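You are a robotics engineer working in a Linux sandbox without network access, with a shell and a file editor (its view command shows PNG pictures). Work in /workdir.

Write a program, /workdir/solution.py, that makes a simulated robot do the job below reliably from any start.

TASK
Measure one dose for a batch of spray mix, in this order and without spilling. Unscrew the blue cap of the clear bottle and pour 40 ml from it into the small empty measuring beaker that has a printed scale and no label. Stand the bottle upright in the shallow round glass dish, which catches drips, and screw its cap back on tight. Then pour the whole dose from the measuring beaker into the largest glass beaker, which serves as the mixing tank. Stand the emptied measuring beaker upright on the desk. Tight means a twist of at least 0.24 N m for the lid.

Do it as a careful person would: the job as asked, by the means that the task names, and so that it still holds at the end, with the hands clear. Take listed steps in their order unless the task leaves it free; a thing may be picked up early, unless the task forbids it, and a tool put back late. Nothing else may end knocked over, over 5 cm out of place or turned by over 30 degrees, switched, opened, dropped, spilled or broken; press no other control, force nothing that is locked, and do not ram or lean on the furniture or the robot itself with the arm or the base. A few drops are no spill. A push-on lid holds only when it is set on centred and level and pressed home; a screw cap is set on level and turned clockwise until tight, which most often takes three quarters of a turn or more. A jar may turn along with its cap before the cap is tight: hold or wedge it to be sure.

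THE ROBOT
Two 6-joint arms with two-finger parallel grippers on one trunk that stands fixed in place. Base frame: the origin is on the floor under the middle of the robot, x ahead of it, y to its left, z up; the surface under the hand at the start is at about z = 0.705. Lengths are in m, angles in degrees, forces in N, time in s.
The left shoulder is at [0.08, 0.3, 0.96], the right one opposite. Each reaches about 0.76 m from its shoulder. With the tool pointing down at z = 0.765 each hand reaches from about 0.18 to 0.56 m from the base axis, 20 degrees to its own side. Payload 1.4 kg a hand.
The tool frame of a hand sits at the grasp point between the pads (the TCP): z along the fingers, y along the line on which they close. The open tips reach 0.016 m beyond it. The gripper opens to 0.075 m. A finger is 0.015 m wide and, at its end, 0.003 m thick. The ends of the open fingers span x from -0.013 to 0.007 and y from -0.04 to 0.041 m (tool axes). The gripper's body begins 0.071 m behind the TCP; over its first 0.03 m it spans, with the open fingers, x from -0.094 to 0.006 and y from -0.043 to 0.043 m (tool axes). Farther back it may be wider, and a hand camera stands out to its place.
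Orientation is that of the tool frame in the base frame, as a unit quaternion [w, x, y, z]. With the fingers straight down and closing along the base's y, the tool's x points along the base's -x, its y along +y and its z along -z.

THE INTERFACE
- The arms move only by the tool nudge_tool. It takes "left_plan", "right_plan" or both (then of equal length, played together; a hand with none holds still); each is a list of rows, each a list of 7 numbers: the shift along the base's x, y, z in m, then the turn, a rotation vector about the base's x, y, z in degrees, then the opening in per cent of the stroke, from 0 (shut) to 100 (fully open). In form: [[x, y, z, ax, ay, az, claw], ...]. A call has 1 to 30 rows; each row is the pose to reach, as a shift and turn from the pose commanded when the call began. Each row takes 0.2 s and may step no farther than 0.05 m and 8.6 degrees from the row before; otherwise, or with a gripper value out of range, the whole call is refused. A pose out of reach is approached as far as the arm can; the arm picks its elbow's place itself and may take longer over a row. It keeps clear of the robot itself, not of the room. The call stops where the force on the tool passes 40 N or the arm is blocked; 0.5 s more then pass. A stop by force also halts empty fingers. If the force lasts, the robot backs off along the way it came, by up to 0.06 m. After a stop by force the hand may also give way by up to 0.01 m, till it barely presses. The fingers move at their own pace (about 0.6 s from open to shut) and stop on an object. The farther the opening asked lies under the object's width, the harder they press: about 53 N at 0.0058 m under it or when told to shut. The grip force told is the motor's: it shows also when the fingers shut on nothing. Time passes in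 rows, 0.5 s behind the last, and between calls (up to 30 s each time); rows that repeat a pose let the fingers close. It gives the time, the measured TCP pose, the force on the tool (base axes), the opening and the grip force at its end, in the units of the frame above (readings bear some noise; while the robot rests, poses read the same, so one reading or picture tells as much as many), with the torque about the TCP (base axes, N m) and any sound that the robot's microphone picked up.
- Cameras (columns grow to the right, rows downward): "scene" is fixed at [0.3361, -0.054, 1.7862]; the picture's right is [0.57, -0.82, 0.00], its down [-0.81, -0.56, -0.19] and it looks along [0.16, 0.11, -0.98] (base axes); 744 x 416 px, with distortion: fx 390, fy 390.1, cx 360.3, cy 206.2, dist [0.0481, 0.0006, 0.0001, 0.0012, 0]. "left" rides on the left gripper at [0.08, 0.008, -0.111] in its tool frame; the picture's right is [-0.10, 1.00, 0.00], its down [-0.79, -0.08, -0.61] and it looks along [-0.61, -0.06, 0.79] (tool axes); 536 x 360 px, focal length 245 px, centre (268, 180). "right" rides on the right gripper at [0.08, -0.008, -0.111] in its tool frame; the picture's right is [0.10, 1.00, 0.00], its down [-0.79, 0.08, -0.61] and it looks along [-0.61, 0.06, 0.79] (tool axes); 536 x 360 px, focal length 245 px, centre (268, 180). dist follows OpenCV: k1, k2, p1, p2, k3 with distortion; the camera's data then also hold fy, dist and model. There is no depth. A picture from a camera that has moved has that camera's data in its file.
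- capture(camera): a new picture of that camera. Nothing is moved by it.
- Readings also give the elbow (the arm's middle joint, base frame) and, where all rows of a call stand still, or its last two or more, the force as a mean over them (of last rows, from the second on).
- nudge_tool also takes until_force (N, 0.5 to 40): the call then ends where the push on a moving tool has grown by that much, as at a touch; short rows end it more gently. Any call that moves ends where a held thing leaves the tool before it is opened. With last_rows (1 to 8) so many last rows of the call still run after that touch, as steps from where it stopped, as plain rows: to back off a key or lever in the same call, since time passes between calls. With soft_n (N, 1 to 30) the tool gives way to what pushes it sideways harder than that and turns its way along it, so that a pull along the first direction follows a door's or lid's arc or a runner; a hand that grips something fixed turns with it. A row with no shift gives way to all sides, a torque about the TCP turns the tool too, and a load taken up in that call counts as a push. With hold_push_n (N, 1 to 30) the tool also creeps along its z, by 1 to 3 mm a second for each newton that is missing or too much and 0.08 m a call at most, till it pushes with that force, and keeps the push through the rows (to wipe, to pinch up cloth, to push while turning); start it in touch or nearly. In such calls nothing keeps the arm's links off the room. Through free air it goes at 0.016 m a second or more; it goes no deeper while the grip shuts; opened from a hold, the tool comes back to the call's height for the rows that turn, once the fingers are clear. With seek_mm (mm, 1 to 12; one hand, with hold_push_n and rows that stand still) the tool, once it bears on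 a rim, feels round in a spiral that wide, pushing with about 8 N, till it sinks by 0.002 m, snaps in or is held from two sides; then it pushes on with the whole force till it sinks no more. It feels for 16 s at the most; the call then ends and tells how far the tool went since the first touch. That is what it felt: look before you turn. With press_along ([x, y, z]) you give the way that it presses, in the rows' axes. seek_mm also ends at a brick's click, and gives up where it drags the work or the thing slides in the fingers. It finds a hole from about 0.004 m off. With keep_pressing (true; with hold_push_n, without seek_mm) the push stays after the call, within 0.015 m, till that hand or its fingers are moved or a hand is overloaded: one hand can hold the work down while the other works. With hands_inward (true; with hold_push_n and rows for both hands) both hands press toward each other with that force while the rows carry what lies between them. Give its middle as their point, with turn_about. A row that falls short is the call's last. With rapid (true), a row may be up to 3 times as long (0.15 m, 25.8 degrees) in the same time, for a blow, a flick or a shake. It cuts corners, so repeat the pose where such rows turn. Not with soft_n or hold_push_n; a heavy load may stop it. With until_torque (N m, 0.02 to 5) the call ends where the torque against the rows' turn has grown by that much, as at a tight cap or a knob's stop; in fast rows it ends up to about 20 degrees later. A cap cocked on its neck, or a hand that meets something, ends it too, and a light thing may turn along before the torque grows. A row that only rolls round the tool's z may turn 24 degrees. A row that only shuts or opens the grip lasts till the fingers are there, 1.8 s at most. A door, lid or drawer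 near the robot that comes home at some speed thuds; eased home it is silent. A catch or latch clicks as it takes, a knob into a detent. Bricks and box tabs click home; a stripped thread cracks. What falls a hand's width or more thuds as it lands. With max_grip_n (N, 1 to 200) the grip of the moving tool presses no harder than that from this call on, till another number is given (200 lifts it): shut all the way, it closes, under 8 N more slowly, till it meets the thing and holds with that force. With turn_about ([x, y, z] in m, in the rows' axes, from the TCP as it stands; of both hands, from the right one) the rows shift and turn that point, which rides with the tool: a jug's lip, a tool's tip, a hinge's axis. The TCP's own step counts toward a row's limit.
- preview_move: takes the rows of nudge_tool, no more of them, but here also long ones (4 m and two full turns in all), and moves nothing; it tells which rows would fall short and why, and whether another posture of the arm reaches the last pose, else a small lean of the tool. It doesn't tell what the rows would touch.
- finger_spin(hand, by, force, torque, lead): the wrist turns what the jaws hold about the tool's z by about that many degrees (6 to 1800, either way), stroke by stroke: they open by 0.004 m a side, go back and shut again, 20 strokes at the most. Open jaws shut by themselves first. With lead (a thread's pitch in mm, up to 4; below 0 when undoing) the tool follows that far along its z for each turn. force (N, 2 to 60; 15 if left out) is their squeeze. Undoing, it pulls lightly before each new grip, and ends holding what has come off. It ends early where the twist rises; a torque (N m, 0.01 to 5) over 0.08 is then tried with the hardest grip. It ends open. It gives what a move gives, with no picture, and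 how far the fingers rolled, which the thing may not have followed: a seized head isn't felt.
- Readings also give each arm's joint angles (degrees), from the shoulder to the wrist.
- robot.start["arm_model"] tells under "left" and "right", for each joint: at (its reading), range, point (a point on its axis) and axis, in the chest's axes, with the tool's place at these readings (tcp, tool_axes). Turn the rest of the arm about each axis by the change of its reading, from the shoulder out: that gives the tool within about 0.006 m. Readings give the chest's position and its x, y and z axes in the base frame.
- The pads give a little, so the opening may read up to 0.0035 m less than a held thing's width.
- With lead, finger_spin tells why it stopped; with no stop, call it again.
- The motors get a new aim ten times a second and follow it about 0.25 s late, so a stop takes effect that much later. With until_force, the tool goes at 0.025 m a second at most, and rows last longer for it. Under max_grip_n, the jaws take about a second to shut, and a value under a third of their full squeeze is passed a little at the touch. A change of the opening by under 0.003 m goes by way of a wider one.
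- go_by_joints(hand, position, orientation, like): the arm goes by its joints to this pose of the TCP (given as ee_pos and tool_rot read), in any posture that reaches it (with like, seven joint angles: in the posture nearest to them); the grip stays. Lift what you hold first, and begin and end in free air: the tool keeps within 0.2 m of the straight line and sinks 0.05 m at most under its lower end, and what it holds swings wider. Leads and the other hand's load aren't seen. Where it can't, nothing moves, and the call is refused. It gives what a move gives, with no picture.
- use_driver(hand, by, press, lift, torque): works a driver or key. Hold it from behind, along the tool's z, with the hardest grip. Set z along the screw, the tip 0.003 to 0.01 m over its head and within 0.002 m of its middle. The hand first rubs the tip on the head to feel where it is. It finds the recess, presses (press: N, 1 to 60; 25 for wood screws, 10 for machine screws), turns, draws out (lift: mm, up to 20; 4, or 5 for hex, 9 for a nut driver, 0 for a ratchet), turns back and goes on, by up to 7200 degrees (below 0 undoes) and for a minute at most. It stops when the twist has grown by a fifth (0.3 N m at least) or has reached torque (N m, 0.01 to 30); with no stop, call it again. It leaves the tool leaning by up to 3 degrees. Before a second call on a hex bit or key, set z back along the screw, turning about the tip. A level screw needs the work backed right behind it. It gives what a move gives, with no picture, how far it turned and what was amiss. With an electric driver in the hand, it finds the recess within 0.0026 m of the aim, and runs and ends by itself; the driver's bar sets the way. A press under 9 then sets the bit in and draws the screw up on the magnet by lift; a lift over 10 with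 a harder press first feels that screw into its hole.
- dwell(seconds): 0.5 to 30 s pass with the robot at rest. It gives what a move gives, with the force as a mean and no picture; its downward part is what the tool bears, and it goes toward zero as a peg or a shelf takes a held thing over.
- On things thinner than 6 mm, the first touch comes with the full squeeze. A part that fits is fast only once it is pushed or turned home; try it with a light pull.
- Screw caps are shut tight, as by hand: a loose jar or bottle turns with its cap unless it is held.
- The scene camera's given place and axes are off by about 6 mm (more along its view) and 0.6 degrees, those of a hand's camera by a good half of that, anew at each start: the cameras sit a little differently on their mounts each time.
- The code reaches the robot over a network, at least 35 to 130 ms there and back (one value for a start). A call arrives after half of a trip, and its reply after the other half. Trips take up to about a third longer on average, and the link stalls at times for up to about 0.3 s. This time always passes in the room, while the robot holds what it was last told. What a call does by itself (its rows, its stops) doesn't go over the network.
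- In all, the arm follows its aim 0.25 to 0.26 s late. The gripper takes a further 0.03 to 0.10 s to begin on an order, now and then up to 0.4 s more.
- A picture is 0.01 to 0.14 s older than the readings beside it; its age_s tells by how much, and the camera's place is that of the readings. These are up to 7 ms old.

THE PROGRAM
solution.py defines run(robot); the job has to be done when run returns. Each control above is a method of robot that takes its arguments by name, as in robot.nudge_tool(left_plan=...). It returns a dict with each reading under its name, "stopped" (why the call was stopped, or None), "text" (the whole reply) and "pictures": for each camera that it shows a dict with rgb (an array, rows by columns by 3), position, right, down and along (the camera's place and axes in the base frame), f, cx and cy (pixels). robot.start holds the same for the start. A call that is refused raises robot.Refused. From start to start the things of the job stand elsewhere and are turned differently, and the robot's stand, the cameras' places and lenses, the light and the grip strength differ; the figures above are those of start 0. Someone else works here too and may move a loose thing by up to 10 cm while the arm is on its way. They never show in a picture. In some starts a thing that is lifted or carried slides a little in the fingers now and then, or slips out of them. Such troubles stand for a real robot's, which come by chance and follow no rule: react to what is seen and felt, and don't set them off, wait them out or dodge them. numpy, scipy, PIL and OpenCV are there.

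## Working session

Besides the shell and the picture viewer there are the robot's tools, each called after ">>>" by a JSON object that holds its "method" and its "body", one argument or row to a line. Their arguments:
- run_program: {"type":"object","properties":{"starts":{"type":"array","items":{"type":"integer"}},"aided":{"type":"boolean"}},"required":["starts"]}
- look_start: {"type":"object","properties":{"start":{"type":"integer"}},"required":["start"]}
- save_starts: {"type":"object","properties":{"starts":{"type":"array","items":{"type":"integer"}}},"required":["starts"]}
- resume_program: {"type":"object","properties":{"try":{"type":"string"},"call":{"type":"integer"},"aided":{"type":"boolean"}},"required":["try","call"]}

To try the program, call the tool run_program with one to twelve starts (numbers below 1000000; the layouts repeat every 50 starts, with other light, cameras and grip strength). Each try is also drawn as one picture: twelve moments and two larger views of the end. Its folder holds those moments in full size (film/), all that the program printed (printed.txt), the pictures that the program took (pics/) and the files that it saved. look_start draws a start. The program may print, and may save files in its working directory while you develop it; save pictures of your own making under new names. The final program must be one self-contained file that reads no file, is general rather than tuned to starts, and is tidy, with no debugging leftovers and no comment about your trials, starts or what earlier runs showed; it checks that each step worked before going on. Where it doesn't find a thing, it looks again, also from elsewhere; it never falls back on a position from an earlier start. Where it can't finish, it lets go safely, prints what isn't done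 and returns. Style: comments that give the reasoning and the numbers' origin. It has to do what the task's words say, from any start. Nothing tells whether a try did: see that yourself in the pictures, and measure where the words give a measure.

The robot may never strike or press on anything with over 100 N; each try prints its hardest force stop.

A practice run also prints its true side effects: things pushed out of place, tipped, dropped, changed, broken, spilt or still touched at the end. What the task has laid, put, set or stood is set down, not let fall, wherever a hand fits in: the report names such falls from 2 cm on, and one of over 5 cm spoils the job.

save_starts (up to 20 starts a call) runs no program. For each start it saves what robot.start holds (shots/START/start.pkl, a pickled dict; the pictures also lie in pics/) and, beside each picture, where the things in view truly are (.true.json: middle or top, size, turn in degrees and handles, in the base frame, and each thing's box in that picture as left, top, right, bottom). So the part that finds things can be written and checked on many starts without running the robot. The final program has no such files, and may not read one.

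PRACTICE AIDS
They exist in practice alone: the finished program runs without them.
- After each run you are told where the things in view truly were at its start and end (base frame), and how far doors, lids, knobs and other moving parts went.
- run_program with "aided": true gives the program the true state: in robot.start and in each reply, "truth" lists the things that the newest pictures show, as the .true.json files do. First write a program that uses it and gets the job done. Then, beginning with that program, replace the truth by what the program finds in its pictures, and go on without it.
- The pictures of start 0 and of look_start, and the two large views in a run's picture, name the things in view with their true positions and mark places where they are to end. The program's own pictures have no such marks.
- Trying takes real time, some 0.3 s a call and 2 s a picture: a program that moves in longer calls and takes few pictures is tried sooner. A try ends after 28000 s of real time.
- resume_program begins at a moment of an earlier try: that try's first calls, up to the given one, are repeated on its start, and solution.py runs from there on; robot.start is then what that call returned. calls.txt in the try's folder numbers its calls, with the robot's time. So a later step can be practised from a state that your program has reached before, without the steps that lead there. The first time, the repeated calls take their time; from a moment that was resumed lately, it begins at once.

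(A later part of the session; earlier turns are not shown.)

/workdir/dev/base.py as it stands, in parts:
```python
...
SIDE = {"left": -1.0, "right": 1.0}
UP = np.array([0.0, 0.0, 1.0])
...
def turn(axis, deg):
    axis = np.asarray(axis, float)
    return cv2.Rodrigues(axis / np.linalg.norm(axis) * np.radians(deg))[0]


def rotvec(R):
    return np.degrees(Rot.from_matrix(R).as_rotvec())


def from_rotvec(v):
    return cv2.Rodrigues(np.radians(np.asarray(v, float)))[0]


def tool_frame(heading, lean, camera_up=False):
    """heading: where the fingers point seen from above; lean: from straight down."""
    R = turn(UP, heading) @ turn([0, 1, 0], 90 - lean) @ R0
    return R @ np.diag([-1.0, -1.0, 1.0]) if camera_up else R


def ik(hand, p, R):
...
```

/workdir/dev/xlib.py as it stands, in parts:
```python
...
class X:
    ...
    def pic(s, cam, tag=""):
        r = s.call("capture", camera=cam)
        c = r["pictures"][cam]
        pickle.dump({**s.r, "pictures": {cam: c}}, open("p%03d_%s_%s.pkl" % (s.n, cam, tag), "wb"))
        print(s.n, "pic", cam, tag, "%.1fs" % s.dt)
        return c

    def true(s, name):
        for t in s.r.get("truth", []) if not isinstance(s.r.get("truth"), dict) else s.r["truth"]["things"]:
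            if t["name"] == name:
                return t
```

View /workdir/pics/z.png

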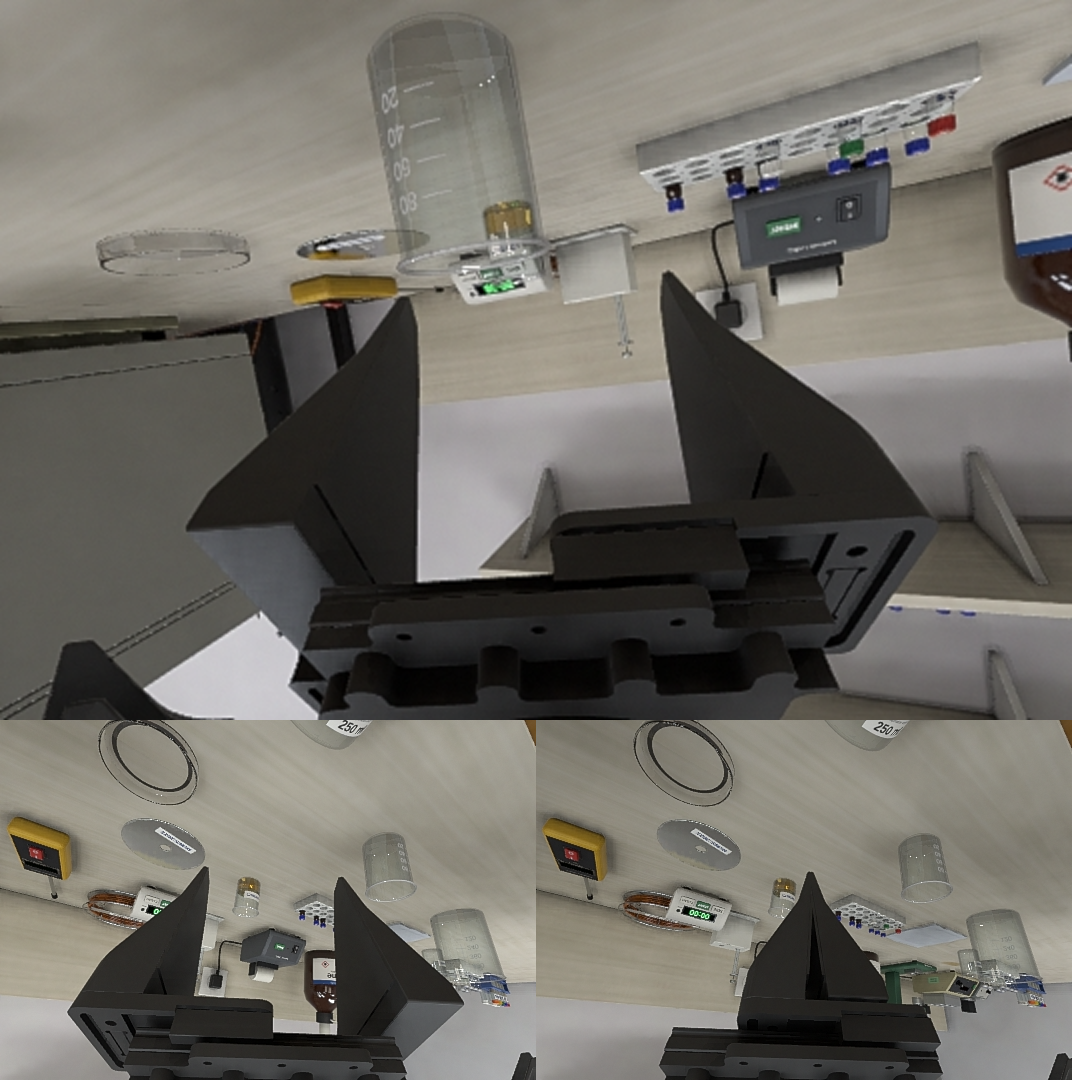

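```bash
cd /workdir/dev; cat > vis0.py <<'E'

from scipy.optimize import least_squares
from scipy.ndimage import map_coordinates

CAP_R, CAP_H = 0.017, 0.016


class View:
    def __init__(self, pic):
        self.rgb = np.asarray(pic["rgb"]).astype(np.float32)
        self.pos = np.array(pic["position"], float)
        u, _, vt = np.linalg.svd(np.array([pic["right"], pic["down"], pic["along"]], float))
        self.axes = u @ vt
        self.K = np.array([[pic["f"], 0, pic["cx"]], [0, pic.get("fy", pic["f"]), pic["cy"]], [0, 0, 1.0]])
        self.dist = np.array(pic.get("dist", np.zeros(5)), float)
        self.f = float(pic["f"])

    def pixels(self, points):
        c = (np.asarray(points, float) - self.pos) @ self.axes.T
        z = np.maximum(c[..., 2], 1e-3)
        x, y = c[..., 0] / z, c[..., 1] / z
        k1, k2, p1, p2, k3 = self.dist
        r2 = np.minimum(x * x + y * y, 4.0)
        g = 1 + r2 * (k1 + r2 * (k2 + r2 * k3))
        xd = x * g + 2 * p1 * x * y + p2 * (r2 + 2 * x * x)
        yd = y * g + p1 * (r2 + 2 * y * y) + 2 * p2 * x * y
        return np.stack([xd * self.K[0, 0] + self.K[0, 2] - 0.5, yd * self.K[1, 1] + self.K[1, 2] - 0.5], -1)

    def rays(self, uv):
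        uv = np.asarray(uv, float).reshape(-1, 1, 2) + 0.5
        n = cv2.undistortPoints(uv, self.K, self.dist).reshape(-1, 2)
        d = np.c_[n, np.ones(len(n))] @ self.axes
        return d / np.linalg.norm(d, axis=1, keepdims=True)

    def on_level(self, uv, z):
        d = self.rays(uv)
        return self.pos + d * ((z - self.pos[2]) / d[:, 2:3])


def blueness(rgb):
    return (rgb[..., 2] - np.maximum(rgb[..., 0], rgb[..., 1])) / (rgb[..., 2] + 25.0)


def ring(centre, axis, radius, n=48):
    a = np.cross(axis, [0.3, 0.9, 0.1])
    a /= np.linalg.norm(a)
    t = np.linspace(0, 2 * np.pi, n, endpoint=False)[:, None]
    return centre + radius * (np.cos(t) * a + np.sin(t) * np.cross(axis, a))


def hull_gap(outline, points):
    h = cv2.convexHull(outline.astype(np.float32), returnPoints=False)[:, 0]
    a = outline[h]
    e = np.roll(a, -1, 0) - a
    n = np.c_[e[:, 1], -e[:, 0]] / (np.linalg.norm(e, axis=1, keepdims=True) + 1e-9)
    if ((a.mean(0) - a) * n).sum() > 0:
        n = -n
    return (points @ n.T - (a * n).sum(1)).max(1)


def cap_edge(view, near=None):
    b = blueness(view.rgb)
    mask = cv2.morphologyEx((b > 0.3).astype(np.uint8), cv2.MORPH_OPEN, np.ones((3, 3), np.uint8))
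    n, lab, st, cen = cv2.connectedComponentsWithStats(mask)
    if n < 2:
        return None
    if near is None:
        k = 1 + np.argmax(st[1:, 4])
    else:
        k = 1 + np.argmax(st[1:, 4] / (1 + (np.linalg.norm(cen[1:] - near, axis=1) / 60) ** 2))
    blob = (lab == k).astype(np.uint8)
    c = max(cv2.findContours(blob, cv2.RETR_EXTERNAL, cv2.CHAIN_APPROX_NONE)[0], key=len)[:, 0].astype(float)
    t = np.roll(c, -3, 0) - np.roll(c, 3, 0)
    nrm = np.c_[t[:, 1], -t[:, 0]] / (np.linalg.norm(t, axis=1, keepdims=True) + 1e-9)
    if ((c - c.mean(0)) * nrm).sum() < 0:
        nrm = -nrm
    s = np.linspace(-3.5, 3.5, 29)
    g = c[:, None] + s[None, :, None] * nrm[:, None]
    get = lambda im: map_coordinates(im, [g[..., 1], g[..., 0]], order=1, mode="nearest")
    chroma = get(view.rgb[..., 2] - 0.5 * (view.rgb[..., 0] + view.rgb[..., 1]))
    inner, outer = chroma[:, :3].mean(1), chroma[:, -3:].mean(1)
    frac = np.clip((chroma - outer[:, None]) / np.maximum(inner - outer, 1)[:, None], 0, 1)
    off = -3.5 + 0.25 * (frac.sum(1) - 0.5)
    bright = get(view.rgb[..., 1])[:, -3:].mean(1)
    h, w = b.shape
    ok = (inner - outer > 20) & (bright > 70) & (c[:, 0] > 3) & (c[:, 0] < w - 4) & (c[:, 1] > 3) & (c[:, 1] < h - 4)
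    return (c + off[:, None] * nrm)[ok], cen[k], st[k, 4]


def fit_cap(view, near=None, free_axis=False, axis=UP, r=CAP_R, hh=CAP_H):
    e = cap_edge(view, None if near is None else view.pixels(near))
    if e is None or len(e[0]) < 20:
        return None
    pts, cen, area = e
    p0 = view.pos + view.rays(cen)[0] * view.f * 0.0185 / np.sqrt(area / np.pi)

    def res(v):
        ax = from_rotvec([v[3], v[4], 0]) @ axis if free_axis else axis
        o = np.vstack([ring(v[:3] + k * hh / 2 * ax, ax, r) for k in (-1, 1)])
        return hull_gap(view.pixels(o), pts)
    v0 = np.r_[p0, 0.01, 0.01] if free_axis else p0
    s = least_squares(res, v0, loss="cauchy", f_scale=0.7, x_scale=[0.001] * 3 + [1, 1] * free_axis, diff_step=None)
    return s.x, np.median(np.abs(s.fun)), len(pts)
E
cat > t1.py <<'E'
exec(open('base.py').read()+open('vis0.py').read())
import pickle,json
np.set_printoptions(precision=1,suppress=True,linewidth=200)
for s in range(20):
    d=pickle.load(open(f'../shots/{s}/start.pkl','rb'))
    T={}
    for c in ['scene','left','right']:
        for t in json.load(open(f'../shots/{s}/pics/000_{c}.true.json'))['things']: T[t['name']]=t
    cap=np.array(T['lid']['centre'])
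    v=View(d['pictures']['right'])
    a=fit_cap(v,cap); b=fit_cap(v,cap,True)
    sc=View(d['pictures']['scene']); e=cap_edge(sc,sc.pixels(cap))
    print(s,'scene err',(sc.on_level(e[1],0.834)[0]-cap)[:2]*1000,end=' ')
    if a: print('hand',(a[0]-cap)*1000,'%.2f'%a[1],a[2],'| free',(b[0][:3]-cap)*1000,b[0][3:],'%.2f'%b[1],'dist %.0f'%(1000*np.linalg.norm(cap-v.pos)), d['pictures']['right']['f'], 'dist' in d['pictures']['right'])
    else: print()
E
python3 t1.py
```

```text
0 scene err [-0.8 -0.3] hand [ -3.8  -5.6 -11.1] 0.51 118 | free [ -1.8  -1.3 -15.7] [10.  -8.6] 0.38 dist 281 244.7 False
1 scene err [-13.5  -4.2] hand [-3.7  3.4  8.1] 0.35 170 | free [-3.4  3.6  7.4] [1.7 3.9] 0.38 dist 177 244.7 False
2 scene err [ -1.1 -15.6] hand [ 6.8 -2.  -6.7] 0.37 146 | free [ 6.7 -2.  -6.6] [1.5 0. ] 0.34 dist 181 244.7 False
3 scene err [21.6 -3.2] hand [10.8 -3.5  1.3] 0.70 154 | free [11.5  0.4 -2.8] [13.4 -3.9] 0.36 dist 230 244.7 False
4 scene err [  7.6 -16. ] hand [-105.8 -116.4  109.5] 0.22 26 | free [-13.2 -17.8  20.2] [-6. -1.] 0.14 dist 301 244.7 False
5 scene err [ 6.2 -4.5] hand [-16.3  18.2 104.7] 0.05 23 | free [155.8 190.3  44.1] [-8.6  2.7] 0.03 dist 331 244.7 False
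6 scene err [-10.5 -10.4] hand [-15.5  -9.5   4. ] 0.13 26 | free [-10.7  68.7 -84.2] [-15.4 -18. ] 0.10 dist 243 244.7 False
7 scene err [-3.3  4.4] hand [-7.5 -4.9 10.5] 0.70 169 | free [-6.8 -2.2  7.3] [ 9.6 -2.3] 0.28 dist 229 244.7 False
8 scene err [  6.6 -12.3] 
9 scene err [7.4 2.6] hand [-0.8  1.2 -4.1] 0.37 120 | free [-0.3  1.3 -5.1] [ 1.2 -7.1] 0.23 dist 209 244.7 False
10 scene err [-6.6  6.2] hand [-4.2 -0.7  4.9] 0.34 157 | free [-4.2 -0.8  5.1] [1.6 0.8] 0.32 dist 183 244.7 False
11 scene err [3.2 6.5] hand [-5.6 -4.1 -0.4] 0.42 142 | free [-5.8 -4.2 -0. ] [ 1.8 -1. ] 0.36 dist 186 244.7 False
12 scene err [ 4.1 -0.3] hand [ 2.9 -1.1  1.4] 0.47 116 | free [ 2.8 -1.1  1.4] [-4.3 -4.4] 0.43 dist 194 244.7 False
13 scene err [ 9.4 21.7] hand [ 5.7 -1.4 -1. ] 0.28 159 | free [ 5.9 -1.3 -1.1] [ 2.4 -0.2] 0.23 dist 171 244.7 False
14 scene err [ 4.1 14.5] hand [ 5.9  0.3 -8. ] 0.11 152 | free [ 5.9  0.2 -8.1] [-1.1  0.2] 0.10 dist 169 244.7 False
15 scene err [-15.4   3.2] hand [  0.   32.2 -15.8] 0.20 52 | free [  0.   32.2 -16.3] [ 4.  -0.7] 0.11 dist 406 244.7 False
16 scene err [  9.7 -13.1] hand [ -7.1 -22.3   8.8] 0.08 33 | free [-0.4 -7.5 -2. ] [ 3.1 -1.8] 0.06 dist 312 244.7 False
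17 scene err [ 8.1 11.5] 
18 scene err [-8.2  4.8] hand [ 0.8 -4.8  3.8] 0.32 120 | free [ 1.1 -4.2  2.5] [ 6.7 -4.6] 0.20 dist 203 244.7 False
19 scene err [-6.9 -4. ] 
```

```bash
cd /workdir/dev; cat > t2.py <<'E'
exec(open('base.py').read()+open('vis0.py').read())
import pickle,json
np.set_printoptions(precision=3,suppress=True,linewidth=200)
for s in range(20):
    d=pickle.load(open(f'../shots/{s}/start.pkl','rb'))
    for h in ('right','left'):
        w,x,y,z=d[h+'_tool_rot'];R=Rot.from_quat([x,y,z,w]).as_matrix();p=np.array(d[h+'_ee_pos'])
        v=View(d['pictures'][h])
        print(s,h[0],R.T@(v.pos-p),R.T@v.axes[2],R.T@v.axes[0],v.f,v.K[:2,2],v.rgb.shape,end=' | ' if h=='right' else '\n')
E
python3 t2.py; python3 - <<'E'
import cv2,numpy as np
ims=[]
for s,c in ((1,(340,92)),(3,(497,100)),(7,(420,100)),(13,(240,100))):
    im=cv2.imread(f'/workdir/shots/{s}/pics/000_right.png')
    b=(im[...,0].astype(int)-im[...,1:].max(2))>50
    n,lab,st,cen=cv2.connectedComponentsWithStats(b.astype(np.uint8)); k=1+np.argmax(st[1:,4]); x,y=cen[k].astype(int)
    im=cv2.copyMakeBorder(im,60,60,60,60,cv2.BORDER_CONSTANT)
    ims.append(cv2.resize(im[y+10:y+110,x+10:x+110],None,fx=4,fy=4,interpolation=cv2.INTER_CUBIC))
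cv2.imwrite('/workdir/pics/z.png',np.hstack(ims))
E
```

```text
0 r [ 0.082 -0.008 -0.111] [-0.609  0.059  0.791] [0.097 0.995 0.001] 244.7 [268. 180.] (360, 536, 3) | 0 l [ 0.08   0.009 -0.111] [-0.607 -0.062  0.792] [-0.1    0.995  0.001] 244.7 [268. 180.] (360, 536, 3)
1 r [ 0.079 -0.009 -0.111] [-0.61   0.061  0.79 ] [ 0.098  0.995 -0.001] 244.7 [268. 180.] (360, 536, 3) | 1 l [ 0.081  0.007 -0.111] [-0.609 -0.06   0.791] [-0.099  0.995 -0.   ] 244.7 [268. 180.] (360, 536, 3)
2 r [ 0.08  -0.009 -0.111] [-0.608  0.06   0.792] [ 0.099  0.995 -0.   ] 244.7 [268. 180.] (360, 536, 3) | 2 l [ 0.081  0.008 -0.111] [-0.609 -0.061  0.791] [-0.098  0.995  0.002] 244.7 [268. 180.] (360, 536, 3)
3 r [ 0.079 -0.008 -0.111] [-0.608  0.059  0.791] [0.098 0.995 0.001] 244.7 [268. 180.] (360, 536, 3) | 3 l [ 0.08   0.007 -0.111] [-0.609 -0.059  0.791] [-0.098  0.995 -0.001] 244.7 [268. 180.] (360, 536, 3)
4 r [ 0.08  -0.006 -0.111] [-0.609  0.06   0.791] [0.098 0.995 0.001] 244.7 [268. 180.] (360, 536, 3) | 4 l [ 0.08   0.008 -0.111] [-0.609 -0.061  0.791] [-0.098  0.995  0.002] 244.7 [268. 180.] (360, 536, 3)
5 r [ 0.08  -0.01  -0.111] [-0.609  0.059  0.791] [0.096 0.995 0.   ] 244.7 [268. 180.] (360, 536, 3) | 5 l [ 0.081  0.008 -0.111] [-0.609 -0.061  0.791] [-0.099  0.995  0.   ] 244.7 [268. 180.] (360, 536, 3)
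6 r [ 0.079 -0.008 -0.111] [-0.61  0.06  0.79] [ 0.097  0.995 -0.   ] 244.7 [268. 180.] (360, 536, 3) | 6 l [ 0.08   0.007 -0.111] [-0.61  -0.061  0.79 ] [-0.098  0.995  0.002] 244.7 [268. 180.] (360, 536, 3)
7 r [ 0.079 -0.006 -0.111] [-0.608  0.06   0.792] [ 0.098  0.995 -0.   ] 244.7 [268. 180.] (360, 536, 3) | 7 l [ 0.08   0.007 -0.111] [-0.609 -0.057  0.791] [-0.096  0.995 -0.002] 244.7 [268. 180.] (360, 536, 3)
8 r [ 0.079 -0.007 -0.111] [-0.609  0.063  0.791] [ 0.099  0.995 -0.003] 244.7 [268. 180.] (360, 536, 3) | 8 l [ 0.08   0.007 -0.111] [-0.61  -0.058  0.79 ] [-0.098  0.995 -0.003] 244.7 [268. 180.] (360, 536, 3)
9 r [ 0.08  -0.009 -0.111] [-0.609  0.059  0.791] [0.096 0.995 0.   ] 244.7 [268. 180.] (360, 536, 3) | 9 l [ 0.081  0.008 -0.111] [-0.609 -0.062  0.791] [-0.098  0.995  0.002] 244.7 [268. 180.] (360, 536, 3)
10 r [ 0.082 -0.008 -0.111] [-0.608  0.06   0.791] [ 0.097  0.995 -0.001] 244.7 [268. 180.] (360, 536, 3) | 10 l [ 0.08   0.008 -0.111] [-0.608 -0.058  0.792] [-0.097  0.995 -0.002] 244.7 [268. 180.] (360, 536, 3)
11 r [ 0.081 -0.007 -0.111] [-0.608  0.061  0.791] [ 0.098  0.995 -0.001] 244.7 [268. 180.] (360, 536, 3) | 11 l [ 0.08   0.008 -0.111] [-0.608 -0.06   0.792] [-0.097  0.995  0.   ] 244.7 [268. 180.] (360, 536, 3)
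12 r [ 0.079 -0.007 -0.111] [-0.609  0.058  0.791] [0.096 0.995 0.001] 244.7 [268. 180.] (360, 536, 3) | 12 l [ 0.08   0.007 -0.111] [-0.61  -0.061  0.79 ] [-0.1    0.995 -0.   ] 244.7 [268. 180.] (360, 536, 3)
13 r [ 0.079 -0.009 -0.111] [-0.61   0.058  0.79 ] [0.099 0.995 0.004] 244.7 [268. 180.] (360, 536, 3) | 13 l [ 0.081  0.007 -0.111] [-0.61  -0.061  0.79 ] [-0.096  0.995  0.002] 244.7 [268. 180.] (360, 536, 3)
14 r [ 0.079 -0.008 -0.111] [-0.607  0.059  0.792] [0.097 0.995 0.001] 244.7 [268. 180.] (360, 536, 3) | 14 l [ 0.08   0.008 -0.111] [-0.608 -0.061  0.792] [-0.098  0.995  0.001] 244.7 [268. 180.] (360, 536, 3)
15 r [ 0.079 -0.008 -0.111] [-0.608  0.062  0.791] [ 0.1    0.995 -0.   ] 244.7 [268. 180.] (360, 536, 3) | 15 l [ 0.08   0.007 -0.111] [-0.609 -0.058  0.791] [-0.097  0.995 -0.002] 244.7 [268. 180.] (360, 536, 3)
16 r [ 0.08  -0.007 -0.111] [-0.611  0.06   0.79 ] [ 0.096  0.995 -0.001] 244.7 [268. 180.] (360, 536, 3) | 16 l [ 0.08   0.008 -0.111] [-0.609 -0.06   0.791] [-0.099  0.995 -0.   ] 244.7 [268. 180.] (360, 536, 3)
17 r [ 0.079 -0.006 -0.111] [-0.609  0.058  0.791] [0.098 0.995 0.002] 244.7 [268. 180.] (360, 536, 3) | 17 l [ 0.08   0.007 -0.111] [-0.608 -0.058  0.792] [-0.096  0.995 -0.001] 244.7 [268. 180.] (360, 536, 3)
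18 r [ 0.08  -0.009 -0.111] [-0.61  0.06  0.79] [0.098 0.995 0.   ] 244.7 [268. 180.] (360, 536, 3) | 18 l [ 0.081  0.007 -0.111] [-0.608 -0.058  0.792] [-0.097  0.995 -0.002] 244.7 [268. 180.] (360, 536, 3)
19 r [ 0.08  -0.007 -0.112] [-0.609  0.061  0.791] [ 0.098  0.995 -0.002] 244.7 [268. 180.] (360, 536, 3) | 19 l [ 0.08   0.008 -0.111] [-0.61 -0.06  0.79] [-0.098  0.995 -0.   ] 244.7 [268. 180.] (360, 536, 3)
```

View /workdir/pics/z.png

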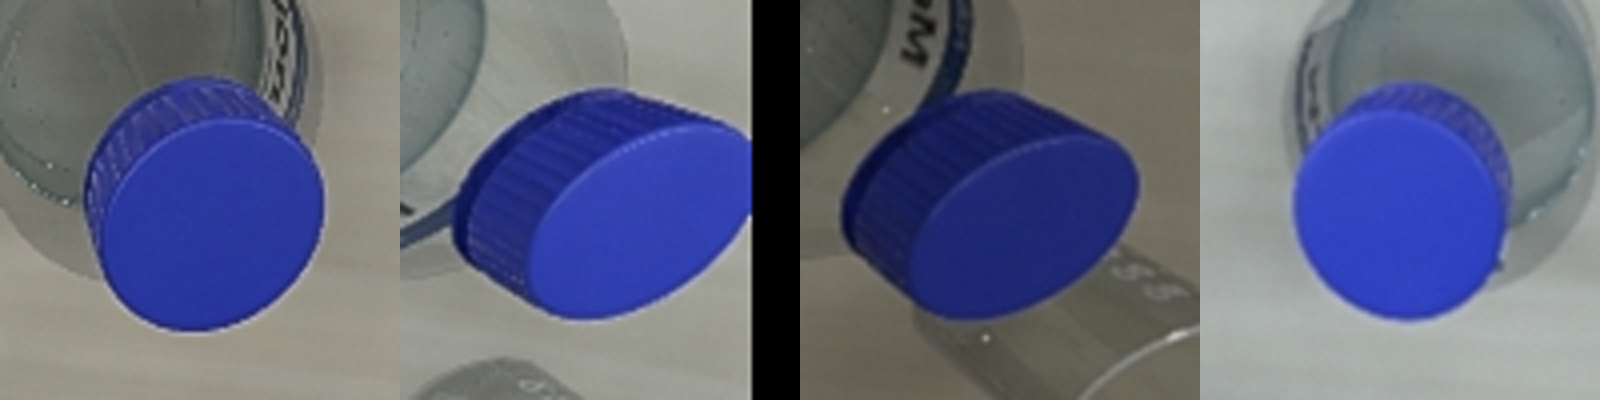

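```bash
cd /workdir/dev; python3 - <<'E'
import cv2,numpy as np
out=[]
for h in ('right','left'):
    acc=np.full((720,1072,3),255,np.uint8)
    rng=np.random.default_rng(1)
    for s in range(20):
        im=cv2.imread(f'/workdir/shots/{s}/pics/000_{h}.png')
        g=cv2.resize(im.max(2),None,fx=2,fy=2,interpolation=cv2.INTER_CUBIC)
        m=(g<0.6*np.median(g[:250])).astype(np.uint8)
        m=cv2.morphologyEx(m,cv2.MORPH_OPEN,np.ones((5,5),np.uint8))
        c=max(cv2.findContours(m,cv2.RETR_EXTERNAL,cv2.CHAIN_APPROX_NONE)[0],key=cv2.contourArea)
        cv2.drawContours(acc,[c],-1,tuple(int(x) for x in rng.integers(0,220,3)),1)
    out.append(acc[200:])
cv2.imwrite('/workdir/pics/z.png',np.vstack(out))
E
```

```text
(no output)
```

View /workdir/pics/z.png

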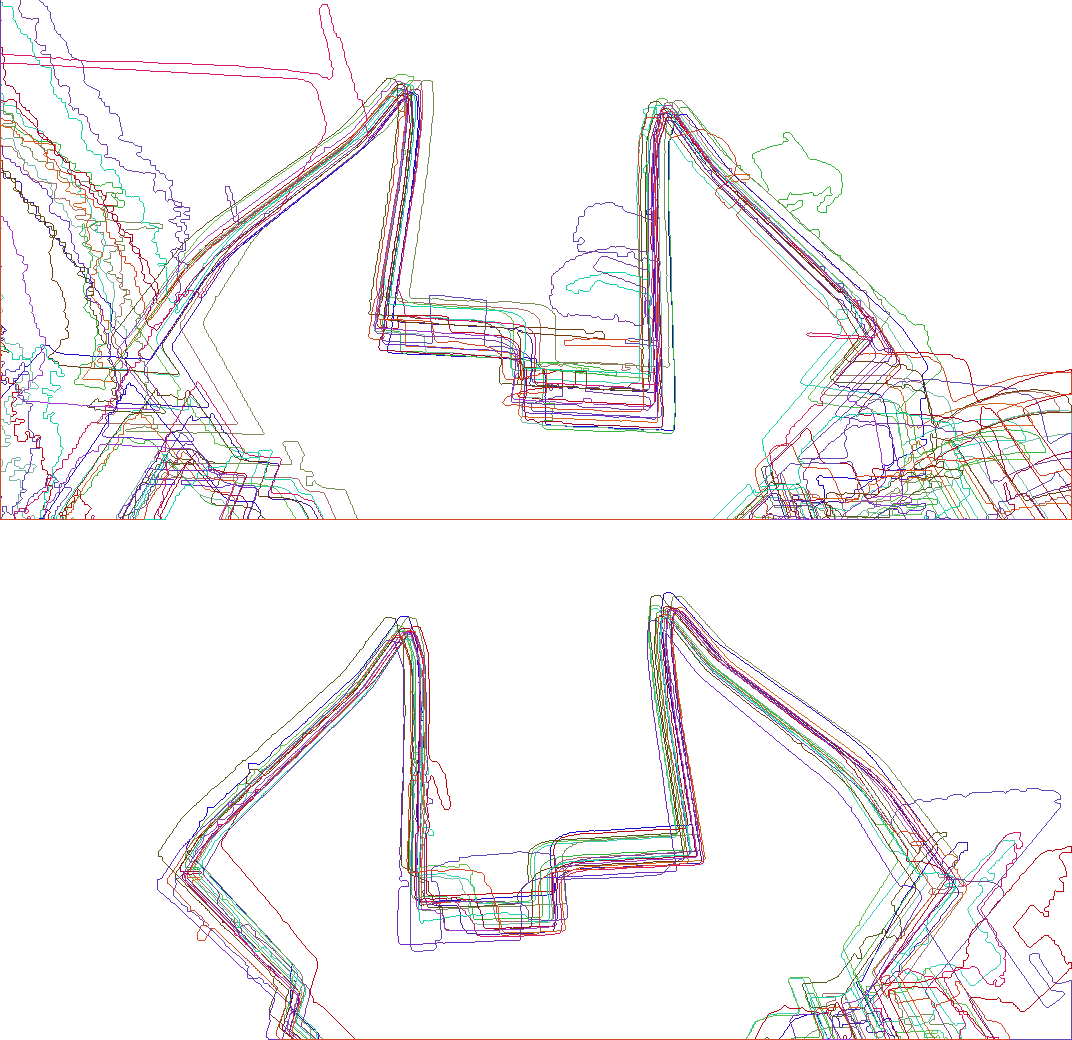

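```bash
cd /workdir/dev; cat >> vis0.py <<'E'


MOUNT = {"left": np.array([0.08, 0.008, -0.111]), "right": np.array([0.08, -0.008, -0.111])}


def mount_axes(hand):
    s = SIDE[hand]
    right = np.array([0.098 * s, 0.995, 0.0])
    along = np.array([-0.609, 0.060 * s, 0.791])
    u, _, vt = np.linalg.svd(np.array([right, np.cross(along, right), along]))
    return u @ vt


def finger_tips(grey, guess):
    """Middle of the outermost 40 square pixels of each finger."""
    tips = []
    for u, v in np.round(guess).astype(int):
        x0, y0 = u - 28, v - 24
        w = cv2.resize(grey[y0:y0 + 56, x0:x0 + 56], None, fx=6, fy=6, interpolation=cv2.INTER_CUBIC)
        dark, light = np.percentile(w, 4), np.percentile(w, 70)
        n, lab, st, _ = cv2.connectedComponentsWithStats((w < (dark + light) / 2).astype(np.uint8))
        ids = [k for k in range(1, n) if st[k, 1] + st[k, 3] == len(w)]
        if not ids:
            return None
        yy, xx = np.nonzero(lab == max(ids, key=lambda k: st[k, 4]))
        k = 40 * 36
        tips.append([x0 + (xx[:k].mean() + 0.5) / 6 - 0.5, y0 + (yy[:k].mean() + 0.5) / 6 - 0.5])
    return np.array(tips)
E
cat > t3.py <<'E'
exec(open('base.py').read()+open('vis0.py').read())
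import pickle,json
np.set_printoptions(precision=1,suppress=True,linewidth=200)
G={'right':[[204,148],[334,154]],'left':[[204,154],[334,148]]}
def tipray(h,t):
    d=np.c_[(t+0.5-[268,180])/244.7,[1,1]]@mount_axes(h)
    return d
for h in G:
    out=[]
    for s in range(20):
        d=pickle.load(open(f'../shots/{s}/start.pkl','rb'))
        g=d['pictures'][h]['rgb'].astype(np.float32).max(2)
        t=finger_tips(g,np.array(G[h]))
        r=tipray(h,t)
        # both tips at same x,z ; y apart 0.078
        r=r/np.hypot(r[:,0],r[:,2])[:,None]
        k=0.078/(r[1,1]-r[0,1]); P=MOUNT[h]+k*r
        out.append(np.r_[P.mean(0),(P[1]-P[0])[[0,2]]]*1000)
        print(h,s,t.ravel(),out[-1])
    print(np.median(out,0),np.mean(out,0),np.std(out,0))
a=pickle.load(open('../runs/002_start1/p015_right_cap.pkl','rb'));b=pickle.load(open('../runs/002_start1/p017_right_shut.pkl','rb'))
ga=a['pictures']['right']['rgb'].astype(np.float32).max(2);gb=b['pictures']['right']['rgb'].astype(np.float32).max(2)
print(finger_tips(ga,np.array(G['right'])),finger_tips(gb,np.array([[272,156]])))
cv2.imwrite('../pics/z.png',np.vstack([cv2.resize(g[135:185,185:360],None,fx=7,fy=7,interpolation=cv2.INTER_CUBIC) for g in (ga,gb)]))
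E
python3 t3.py
```

```text
right 0 [207.  142.6 335.  153.6] [ 4.9  2.1 17.9 -0.  -0. ]
right 1 [200.2 139.5 341.1 159.5] [11.4  1.3  5.  -3.7 -2.2]
right 2 [198.5 147.6 328.3 154.3] [ 3.9 -2.4 15.6  2.2  1.3]
right 3 [207.4 137.3 331.  151.6] [ 4.1  1.2 23.6 -1.9 -1.1]
right 4 [200.9 144.  342.3 155.8] [11.3  1.7  5.1  0.1  0.1]
right 5 [212.4 142.4 339.3 152.7] [ 4.8  5.1 19.2  0.3  0.2]
right 6 [199.2 144.7 332.9 156.8] [ 6.6 -1.  11.6 -0.4 -0.2]
right 7 [198.  146.4 336.7 158.2] [ 8.6 -0.4  6.6 -0.  -0. ]
right 8 [201.7 147.8 336.1 159.4] [ 5.8  0.8  9.9 -0.1 -0.1]
right 9 [205.2 149.  333.  159.2] [ 1.8  1.3 15.9  0.3  0.2]
right 10 [197.5 146.4 334.3 158. ] [ 7.5 -1.1  8.3 -0.  -0. ]
right 11 [194.1 141.5 327.6 153. ] [ 7.6 -4.1 13.2 -0.1 -0. ]
right 12 [201.4 151.9 333.7 162.5] [ 2.9  0.3 10.6  0.2  0.1]
right 13 [200.1 150.3 352.2 157.9] [14.6  3.6 -4.3  2.2  1.4]
right 14 [201.6 149.3 329.3 159.5] [ 1.2 -0.9 16.1  0.3  0.2]
right 15 [178.1 136.4 334.7 158. ] [18.3 -6.6 -5.5 -3.4 -2. ]
right 16 [203.  144.7 327.8 154.8] [ 1.7 -1.  20.8  0.3  0.2]
right 17 [198.7 146.9 331.6 159.1] [ 5.  -1.4 11.5 -0.5 -0.3]
right 18 [181.3 136.2 336.6 141.3] [20.8 -5.9 -1.1  3.7  2. ]
right 19 [199.5 150.5 325.9 160.7] [-0.3 -2.5 16.9  0.2  0.1]
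[ 5.4 -0.6 11.5  0.   0. ] [ 7.1 -0.5 10.8 -0.  -0. ] [5.5 2.8 7.8 1.6 0.9]
left 0 [202.3 158.2 335.3 146. ] [ 5.6  0.8 11.7  0.5  0.3]
left 1 [201.  150.8 334.5 138.6] [ 9.3  0.5 13.9  0.3  0.2]
left 2 [199.2 157.6 327.7 146.8] [ 3.3 -2.6 15.8 -0.1 -0. ]
left 3 [198.2 155.6 327.6 144.9] [ 4.8 -2.8 15.7 -0.2 -0.1]
left 4 [199.8 158.2 331.4 147.7] [ 4.6 -1.2 12.7 -0.3 -0.2]
left 5 [204.5 151.3 339.  140.3] [ 9.   2.8 12.7 -0.3 -0.2]
left 6 [207.  156.1 334.2 145.6] [ 2.6  1.7 17.9 -0.2 -0.1]
left 7 [202.2 160.4 333.8 149.4] [ 3.5  0.1 12.1 -0.  -0. ]
left 8 [198.5 163.5 333.  151.4] [ 4.2 -1.1  8.3  0.4  0.3]
left 9 [204.  158.4 339.3 148. ] [ 6.1  2.5  9.4 -0.5 -0.3]
left 10 [204.2 157.7 340.2 146.1] [7.  2.9 9.2 0.  0. ]
left 11 [193.8 151.1 328.4 140. ] [ 9.9 -3.2 12.4 -0.2 -0.1]
left 12 [193.8 162.7 326.9 152.7] [ 3.6 -4.3  9.5 -0.5 -0.3]
left 13 [201.7 156.7 336.8 146.2] [ 7.   1.2 10.1 -0.5 -0.3]
left 14 [198.3 161.1 330.5 150.5] [ 3.7 -2.  11.1 -0.2 -0.1]
left 15 [203.7 158.6 339.8 147.8] [ 6.5  2.6  8.7 -0.3 -0.2]
left 16 [203.1 162.3 333.3 150.9] [ 1.9  0.1 12.7  0.2  0.1]
left 17 [205.1 159.6 336.9 147.1] [ 4.1  2.  12.4  0.7  0.4]
left 18 [201.9 158.7 336.6 147.5] [ 6.   1.1  9.9 -0.1 -0.1]
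left 19 [197.4 160.  332.1 149.3] [ 5.6 -1.6  9.2 -0.3 -0.2]
[ 5.2  0.3 11.9 -0.2 -0.1] [ 5.4 -0.  11.8 -0.1 -0. ] [2.2 2.1 2.5 0.3 0.2]
[[204.3 149.3]
 [341.1 159.6]] [[274.  154.4]][ WARN:0@0.884] global loadsave.cpp:1063 imwrite_ Unsupported depth image for selected encoder is fallbacked to CV_8U.
```

View /workdir/pics/z.png

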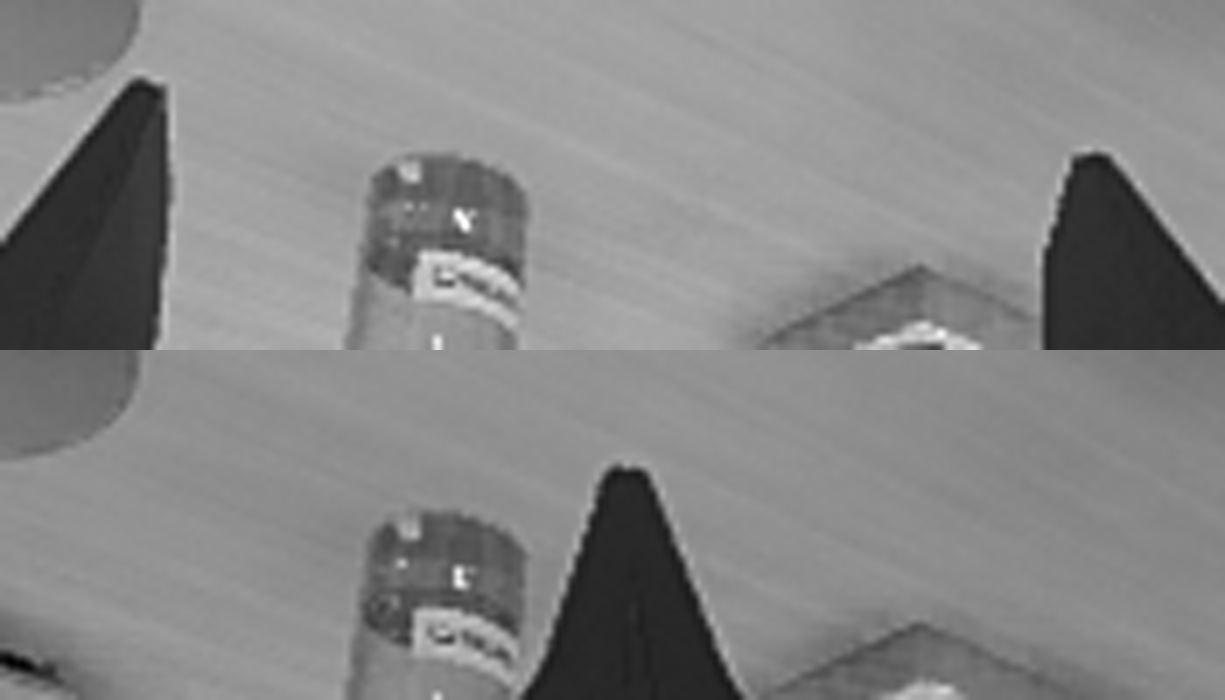

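```bash
cd /workdir/dev; cat > xlib.py <<'E'

import pickle, time
np.set_printoptions(precision=4, suppress=True, linewidth=200)
TIP_GUESS = {'right': np.array([[202, 147], [334, 157]]), 'left': np.array([[202, 157], [334, 147]])}


def mm(v):
    return "(" + " ".join("%.1f" % (1000 * a) for a in v) + ")"


def dg(v):
    return "(" + " ".join("%.1f" % a for a in v) + ")"


class X:
    def __init__(s, robot):
        s.robot = robot
        s.r = robot.start
        s.n = 0
        s.claw = {h: 100.0 for h in SIDE}
        s.aim = {h: s.pose(h) for h in SIDE}
        s.mount = dict(MOUNT)
        s.T = {}
        s.note_truth(s.r)

    def note_truth(s, r):
        for t in r.get("truth", []):
            s.T[t["name"]] = t

    def pose(s, h):
        w, x, y, z = s.r[h + "_tool_rot"]
        return np.array(s.r[h + "_ee_pos"]), Rot.from_quat([x, y, z, w]).as_matrix()

    def q(s, h):
        return np.delete(np.array(s.r[h + "_joint angles"]), 2)

    def call(s, name, **kw):
        t = time.time()
        r = getattr(s.robot, name)(**kw)
        s.r = {**s.r, **r}
        s.note_truth(r)
        s.last = r
        s.n += 1
        s.dt = time.time() - t
        extra = [l for l in r["text"].split("\n") if not l.startswith(("left_", "right_", "chest", "time", "taken", "left joints allow", "right joints allow"))]
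        if extra:
            print("    TEXT", extra)
        return r

    def show(s, h, tag=""):
        r = s.r
        p, R = s.pose(h)
        print(s.n, h[0], tag, "t", r["time"], mm(p), "lag", mm(p - s.aim[h][0]), dg(rotvec(R @ s.aim[h][1].T)), "q", dg(s.q(h)), "F", dg(r[h + "_ft_force"]), "T", r[h + "_torque"], "o", r[h + "_opening"], r[h + "_gripper_force"], r["stopped"] or "", "%.1fs" % s.dt)

    def play(s, h, poses, tag="", **kw):
        for i in range(0, len(poses), 30):
            p0, R0_ = s.aim[h]
            part = poses[i:i + 30]
            rows = [[*map(float, p - p0), *map(float, rotvec(R @ R0_.T)), float(s.claw[h])] for p, R in part]
            r = s.call("nudge_tool", **{h + "_plan": rows}, **kw)
            s.aim[h] = s.pose(h) if r["stopped"] else part[-1]
            s.show(h, tag)
        return r

    def go(s, h, p, R=None, claw=None, step=0.035, deg=8.0, **kw):
        p0, Ra = s.aim[h]
        d = np.asarray(p) - p0
        v = np.zeros(3) if R is None else rotvec(R @ Ra.T)
        if claw is not None:
            s.claw[h] = claw
        n = int(max(1, np.ceil(np.linalg.norm(d) / step), np.ceil(np.linalg.norm(v) / deg)))
        return s.play(h, [(p0 + d * k / n, from_rotvec(v * k / n) @ Ra) for k in range(1, n + 1)], "go", **kw)

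    def settle(s, h, p, R, tol=0.0012, tries=4, **kw):
        for k in range(tries):
            p1, R1 = s.pose(h)
            if k and np.linalg.norm(p - p1) < tol:
                break
            pa, Ra = s.aim[h]
            s.go(h, pa + p - p1, R @ R1.T @ Ra, **kw)
        print("    settled", mm(s.pose(h)[0] - p))

    def grip(s, h, claw, n=1, **kw):
        s.claw[h] = claw
        return s.play(h, [s.aim[h]] * n, "grip", **kw)

    def pic(s, cam, tag=""):
        r = s.call("capture", camera=cam)
        c = r["pictures"][cam]
        v = View(c)
        if cam != "scene":
            p, R = s.pose(cam)
            v.pos, v.axes = p + R @ s.mount[cam], mount_axes(cam) @ R.T
        pickle.dump({**s.r, "pictures": {cam: c}, "mount": s.mount, "T": s.T}, open("p%03d_%s_%s.pkl" % (s.n, cam, tag), "wb"))
        cv2.imwrite("p%03d_%s_%s.png" % (s.n, cam, tag), np.asarray(c["rgb"])[..., ::-1])
        print(s.n, "pic", cam, tag, "%.1fs" % s.dt)
        return v

    def calib(s, h, rgb):
        t = finger_tips(np.asarray(rgb).astype(np.float32).max(2), TIP_GUESS[h])
        r = np.c_[(t + 0.5 - [268, 180]) / 244.7, [1, 1]] @ mount_axes(h)
        r = r / np.hypot(r[:, 0], r[:, 2])[:, None]
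        P = r * 0.078 / (r[1, 1] - r[0, 1])
        bad = np.linalg.norm((P[1] - P[0])[[0, 2]])
        m = np.array([0.0052, 0, 0.0118]) - P.mean(0)
        print("calib", h, mm(m - MOUNT[h]), "bad %.1f" % (bad * 1000))
        if bad < 0.0009:
            s.mount[h] = m

    def true(s, name):
        return s.T[name]

    def tt(s, *names):
        for n in names:
            t = s.T[NAMES[n]]
            print("    TRUE", n, {k: v for k, v in t.items() if k not in ("name", "size")})


NAMES = dict(bottle="working methanol bottle", lid="lid", small="one hundred millilitre beaker", dish="petri dish", large="large beaker")
E
cat > e2.py <<'E'

def run(robot):
    x = X(robot)
    for h in SIDE:
        x.calib(h, robot.start["pictures"][h]["rgb"])
    cap = np.array(x.true("lid")["centre"])
    x.go("right", x.aim["right"][0] + [0, 0, 0.05])
    x.go("left", x.aim["left"][0] + [0, 0, 0.08])
    R = tool_frame(-30, 15)
    x.go("right", cap + [0, 0, 0.06], R)
    v = x.pic("right", "cap")
    x.calib("right", v.rgb)
    v = x.pic("right", "cap")
    c = fit_cap(v, cap)
    print("cap", mm(c[0] - cap), c[1:])
    # left camera watches from the side
    RL = tool_frame(-60, 50)
    pl = cap + [-0.065, 0.11, 0.045]
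    print(ik("left", pl, RL))
    x.go("left", pl + [0, 0.03, 0.08], RL)
    x.go("left", pl, RL)
    x.settle("right", c[0] + [0, 0, 0.03], R)
    v = x.pic("right", "cap")
    c = fit_cap(v, cap, hh=0.02)
    print("cap", mm(c[0] - cap), c[1:])
    g = c[0] + [0, 0, 0.008]
    x.settle("right", g, R)
    x.pic("right", "at")
    x.pic("left", "at")
    x.grip("right", 0)
    x.pic("left", "shut")
    x.tt("bottle", "lid")
    x.play("right", [x.aim["right"]] * 10, "press", hold_push_n=25, press_along=[0, 0, -1], keep_pressing=True)
    x.pic("left", "press")
    x.tt("bottle", "lid")
    p, Ra = x.aim["right"]
    x.play("right", [(p, turn(UP, 4 * k) @ Ra) for k in range(1, 16)], "twist", hold_push_n=25, press_along=[0, 0, -1])
    x.pic("left", "twist")
    x.tt("bottle", "lid")
    x.grip("right", 100)
    x.pic("left", "open")
    x.tt("bottle", "lid")
E
cat base.py vis0.py xlib.py e2.py > ../solution.py
```

```text
(no output)
```

>>> {"method": "run_program", "body": {
  "starts": [7],
  "aided": true
}}

```text
start 7: the program ran to its end; ended at 24 s after 26 calls; force stops 0; side effects: none; picture: runs/003_start7/film.png
truly, at the start (base frame, m): working methanol bottle middle [0.38, -0.157, 0.771], turned -118.0 degrees; one hundred millilitre beaker middle [0.45, -0.02, 0.741], turned -90.0 degrees; petri dish middle [0.423, -0.32, 0.712], turned -28.0 degrees; large beaker middle [0.512, 0.293, 0.768], turned -79.0 degrees; preparation desk middle [0.7, 0.325, 0.354], turned -90.0 degrees; lid middle [0.38, -0.157, 0.833], turned -118.0 degrees; white bench wipe middle [0.644, 0.318, 0.708], its own corners [[0.57, 0.386, 0.708], [0.576, 0.249, 0.71], [0.714, 0.25, 0.708], [0.707, 0.388, 0.71]], 100% lying open; red-capped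 sample vial middle [0.62, 0.17, 0.725], turned -110.0 degrees; blank data disc middle [0.66, -0.25, 0.706], turned -107.0 degrees; green-capped standard vial middle [0.62, 0.13, 0.725], turned -101.0 degrees; sample vial middle [0.66, 0.17, 0.725], turned -72.0 degrees; sample vial middle [0.66, 0.15, 0.725], turned -85.0 degrees; white-capped blank vial middle [0.62, 0.09, 0.725], turned -74.0 degrees; sample vial middle [0.66, 0.13, 0.725], turned -98.0 degrees; solvent beaker middle [0.63, 0.52, 0.741], turned -90.0 degrees; vial rack of the day middle [0.64, 0.1, 0.714], turned -90.0 degrees
truly, at the end (base frame, m): working methanol bottle middle [0.403, -0.157, 0.771], turned -60.0 degrees; one hundred millilitre beaker middle [0.45, -0.02, 0.741], turned -90.0 degrees; petri dish middle [0.423, -0.32, 0.712], turned -28.0 degrees; large beaker middle [0.512, 0.293, 0.768], turned -79.0 degrees; preparation desk middle [0.7, 0.325, 0.354], turned -90.0 degrees; lid middle [0.403, -0.157, 0.833], turned -60.0 degrees; extract beaker middle [0.66, -0.1, 0.735], turned -90.0 degrees; blank data disc middle [0.66, -0.25, 0.706], turned -107.0 degrees; sample vial middle [0.66, 0.03, 0.725], turned -96.0 degrees; white-capped blank vial middle [0.62, 0.09, 0.725], turned -74.0 degrees; sample vial middle [0.66, 0.07, 0.725], turned -70.0 degrees; vial rack of the day middle [0.64, 0.1, 0.714], turned -90.0 degrees; sample vial middle [0.66, 0.09, 0.725], turned -107.0 degrees; green-capped standard vial middle [0.62, 0.13, 0.725], turned -101.0 degrees; red-capped sample vial middle [0.62, 0.17, 0.725], turned -110.0 degrees; sample vial middle [0.66, 0.13, 0.725], turned -98.0 degrees
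3) T [-0.03, -0.02, 0.0] o 0.0748 0.1  0.8s
    settled (-0.0 -0.4 -1.5)
12 pic right cap 0.9s
cap (2.3 1.3 -3.7) (np.float64(0.1988681318214276), 174)
13 r go t 12.0 (384.8 -152.8 842.5) lag (2.8 1.5 4.7) (-0.1 -0.7 -0.1) q (24.5 21.9 109.6 39.0 102.2 53.5) F (1.1 0.2 3.0) T [-0.02, 0.05, 0.03] o 0.0748 0.0  0.9s
14 r go t 12.8 (381.0 -155.9 836.7) lag (1.5 1.3 4.1) (-0.1 -0.8 -0.1) q (24.3 22.2 110.7 38.2 102.2 53.5) F (-0.8 0.7 1.8) T [-0.06, 0.04, -0.04] o 0.0748 0.1  1.6s
15 r go t 13.6 (380.5 -156.8 834.4) lag (-0.3 0.2 1.2) (-0.0 -0.3 -0.4) q (24.0 22.5 110.7 38.2 101.8 53.4) F (-3.0 -1.7 0.1) T [-0.04, -0.03, -0.03] o 0.0748 0.1  0.8s
16 r go t 14.3 (381.2 -156.6 835.4) lag (-1.4 -0.8 -0.6) (0.1 0.0 -0.5) q (24.0 22.5 110.5 38.3 101.9 53.1) F (-1.9 0.3 -0.8) T [-0.01, -0.05, -0.06] o 0.0748 0.0  0.9s
    settled (-1.1 -0.9 -1.9)
17 pic right at 0.9s
18 pic left at 1.3s
19 r grip t 15.7 (381.3 -156.4 835.4) lag (-1.3 -0.6 -0.6) (0.0 0.0 -0.2) q (24.0 22.5 110.4 38.3 101.9 52.9) F (-3.6 -1.4 0.6) T [0.0, -0.06, -0.02] o 0.0325 55.1  1.6s
20 pic left shut 1.0s
    TRUE bottle {'centre': [0.38, -0.157, 0.772], 'yaw': -118.0, 'tilt': 0, 'foot_top_z': [0.705, 0.838]}
    TRUE lid {'centre': [0.38, -0.157, 0.834], 'yaw': -118.0, 'tilt': 0, 'foot_top_z': [0.825, 0.842]}
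21 r press t 18.4 (381.9 -156.4 833.3) lag (-0.7 -0.6 -2.7) (0.1 -0.2 0.1) q (24.0 22.8 110.7 37.7 101.9 52.5) F (-2.9 -0.1 24.5) T [-0.19, 0.42, -0.16] o 0.0325 55.4  4.5s
22 pic left press 1.4s
    TRUE bottle {'centre': [0.38, -0.157, 0.771], 'yaw': -118.0, 'tilt': 0, 'foot_top_z': [0.705, 0.838]}
    TRUE lid {'centre': [0.38, -0.157, 0.833], 'yaw': -118.0, 'tilt': 0, 'foot_top_z': [0.825, 0.842]}
23 r twist t 22.1 (403.9 -150.7 833.4) lag (21.3 5.1 -2.6) (1.9 -4.8 -1.2) q (23.6 21.9 113.0 25.2 89.0 -5.4) F (-6.0 -3.7 24.0) T [0.06, 0.52, -0.15] o 0.0325 55.5  7.1s
24 pic left twist 1.0s
    TRUE bottle {'centre': [0.403, -0.156, 0.772], 'yaw': -60.0, 'tilt': 1, 'foot_top_z': [0.705, 0.839]}
    TRUE lid {'centre': [0.403, -0.155, 0.834], 'yaw': -60.0, 'tilt': 1, 'foot_top_z': [0.825, 0.842]}
25 r grip t 23.6 (384.4 -159.1 788.2) lag (1.8 -3.3 -47.8) (-0.7 0.2 -0.8) q (23.9 27.9 115.7 22.2 89.2 -5.7) F (3.1 -0.1 -0.7) T [-0.07, 0.06, -0.03] o 0.0749 0.1  2.0s
26 pic left open 1.5s
    TRUE bottle {'centre': [0.403, -0.157, 0.771], 'yaw': -60.0, 'tilt': 0, 'foot_top_z': [0.705, 0.838]}
    TRUE lid {'centre': [0.403, -0.157, 0.833], 'yaw': -60.0, 'tilt': 0, 'foot_top_z': [0.825, 0.841]}
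```

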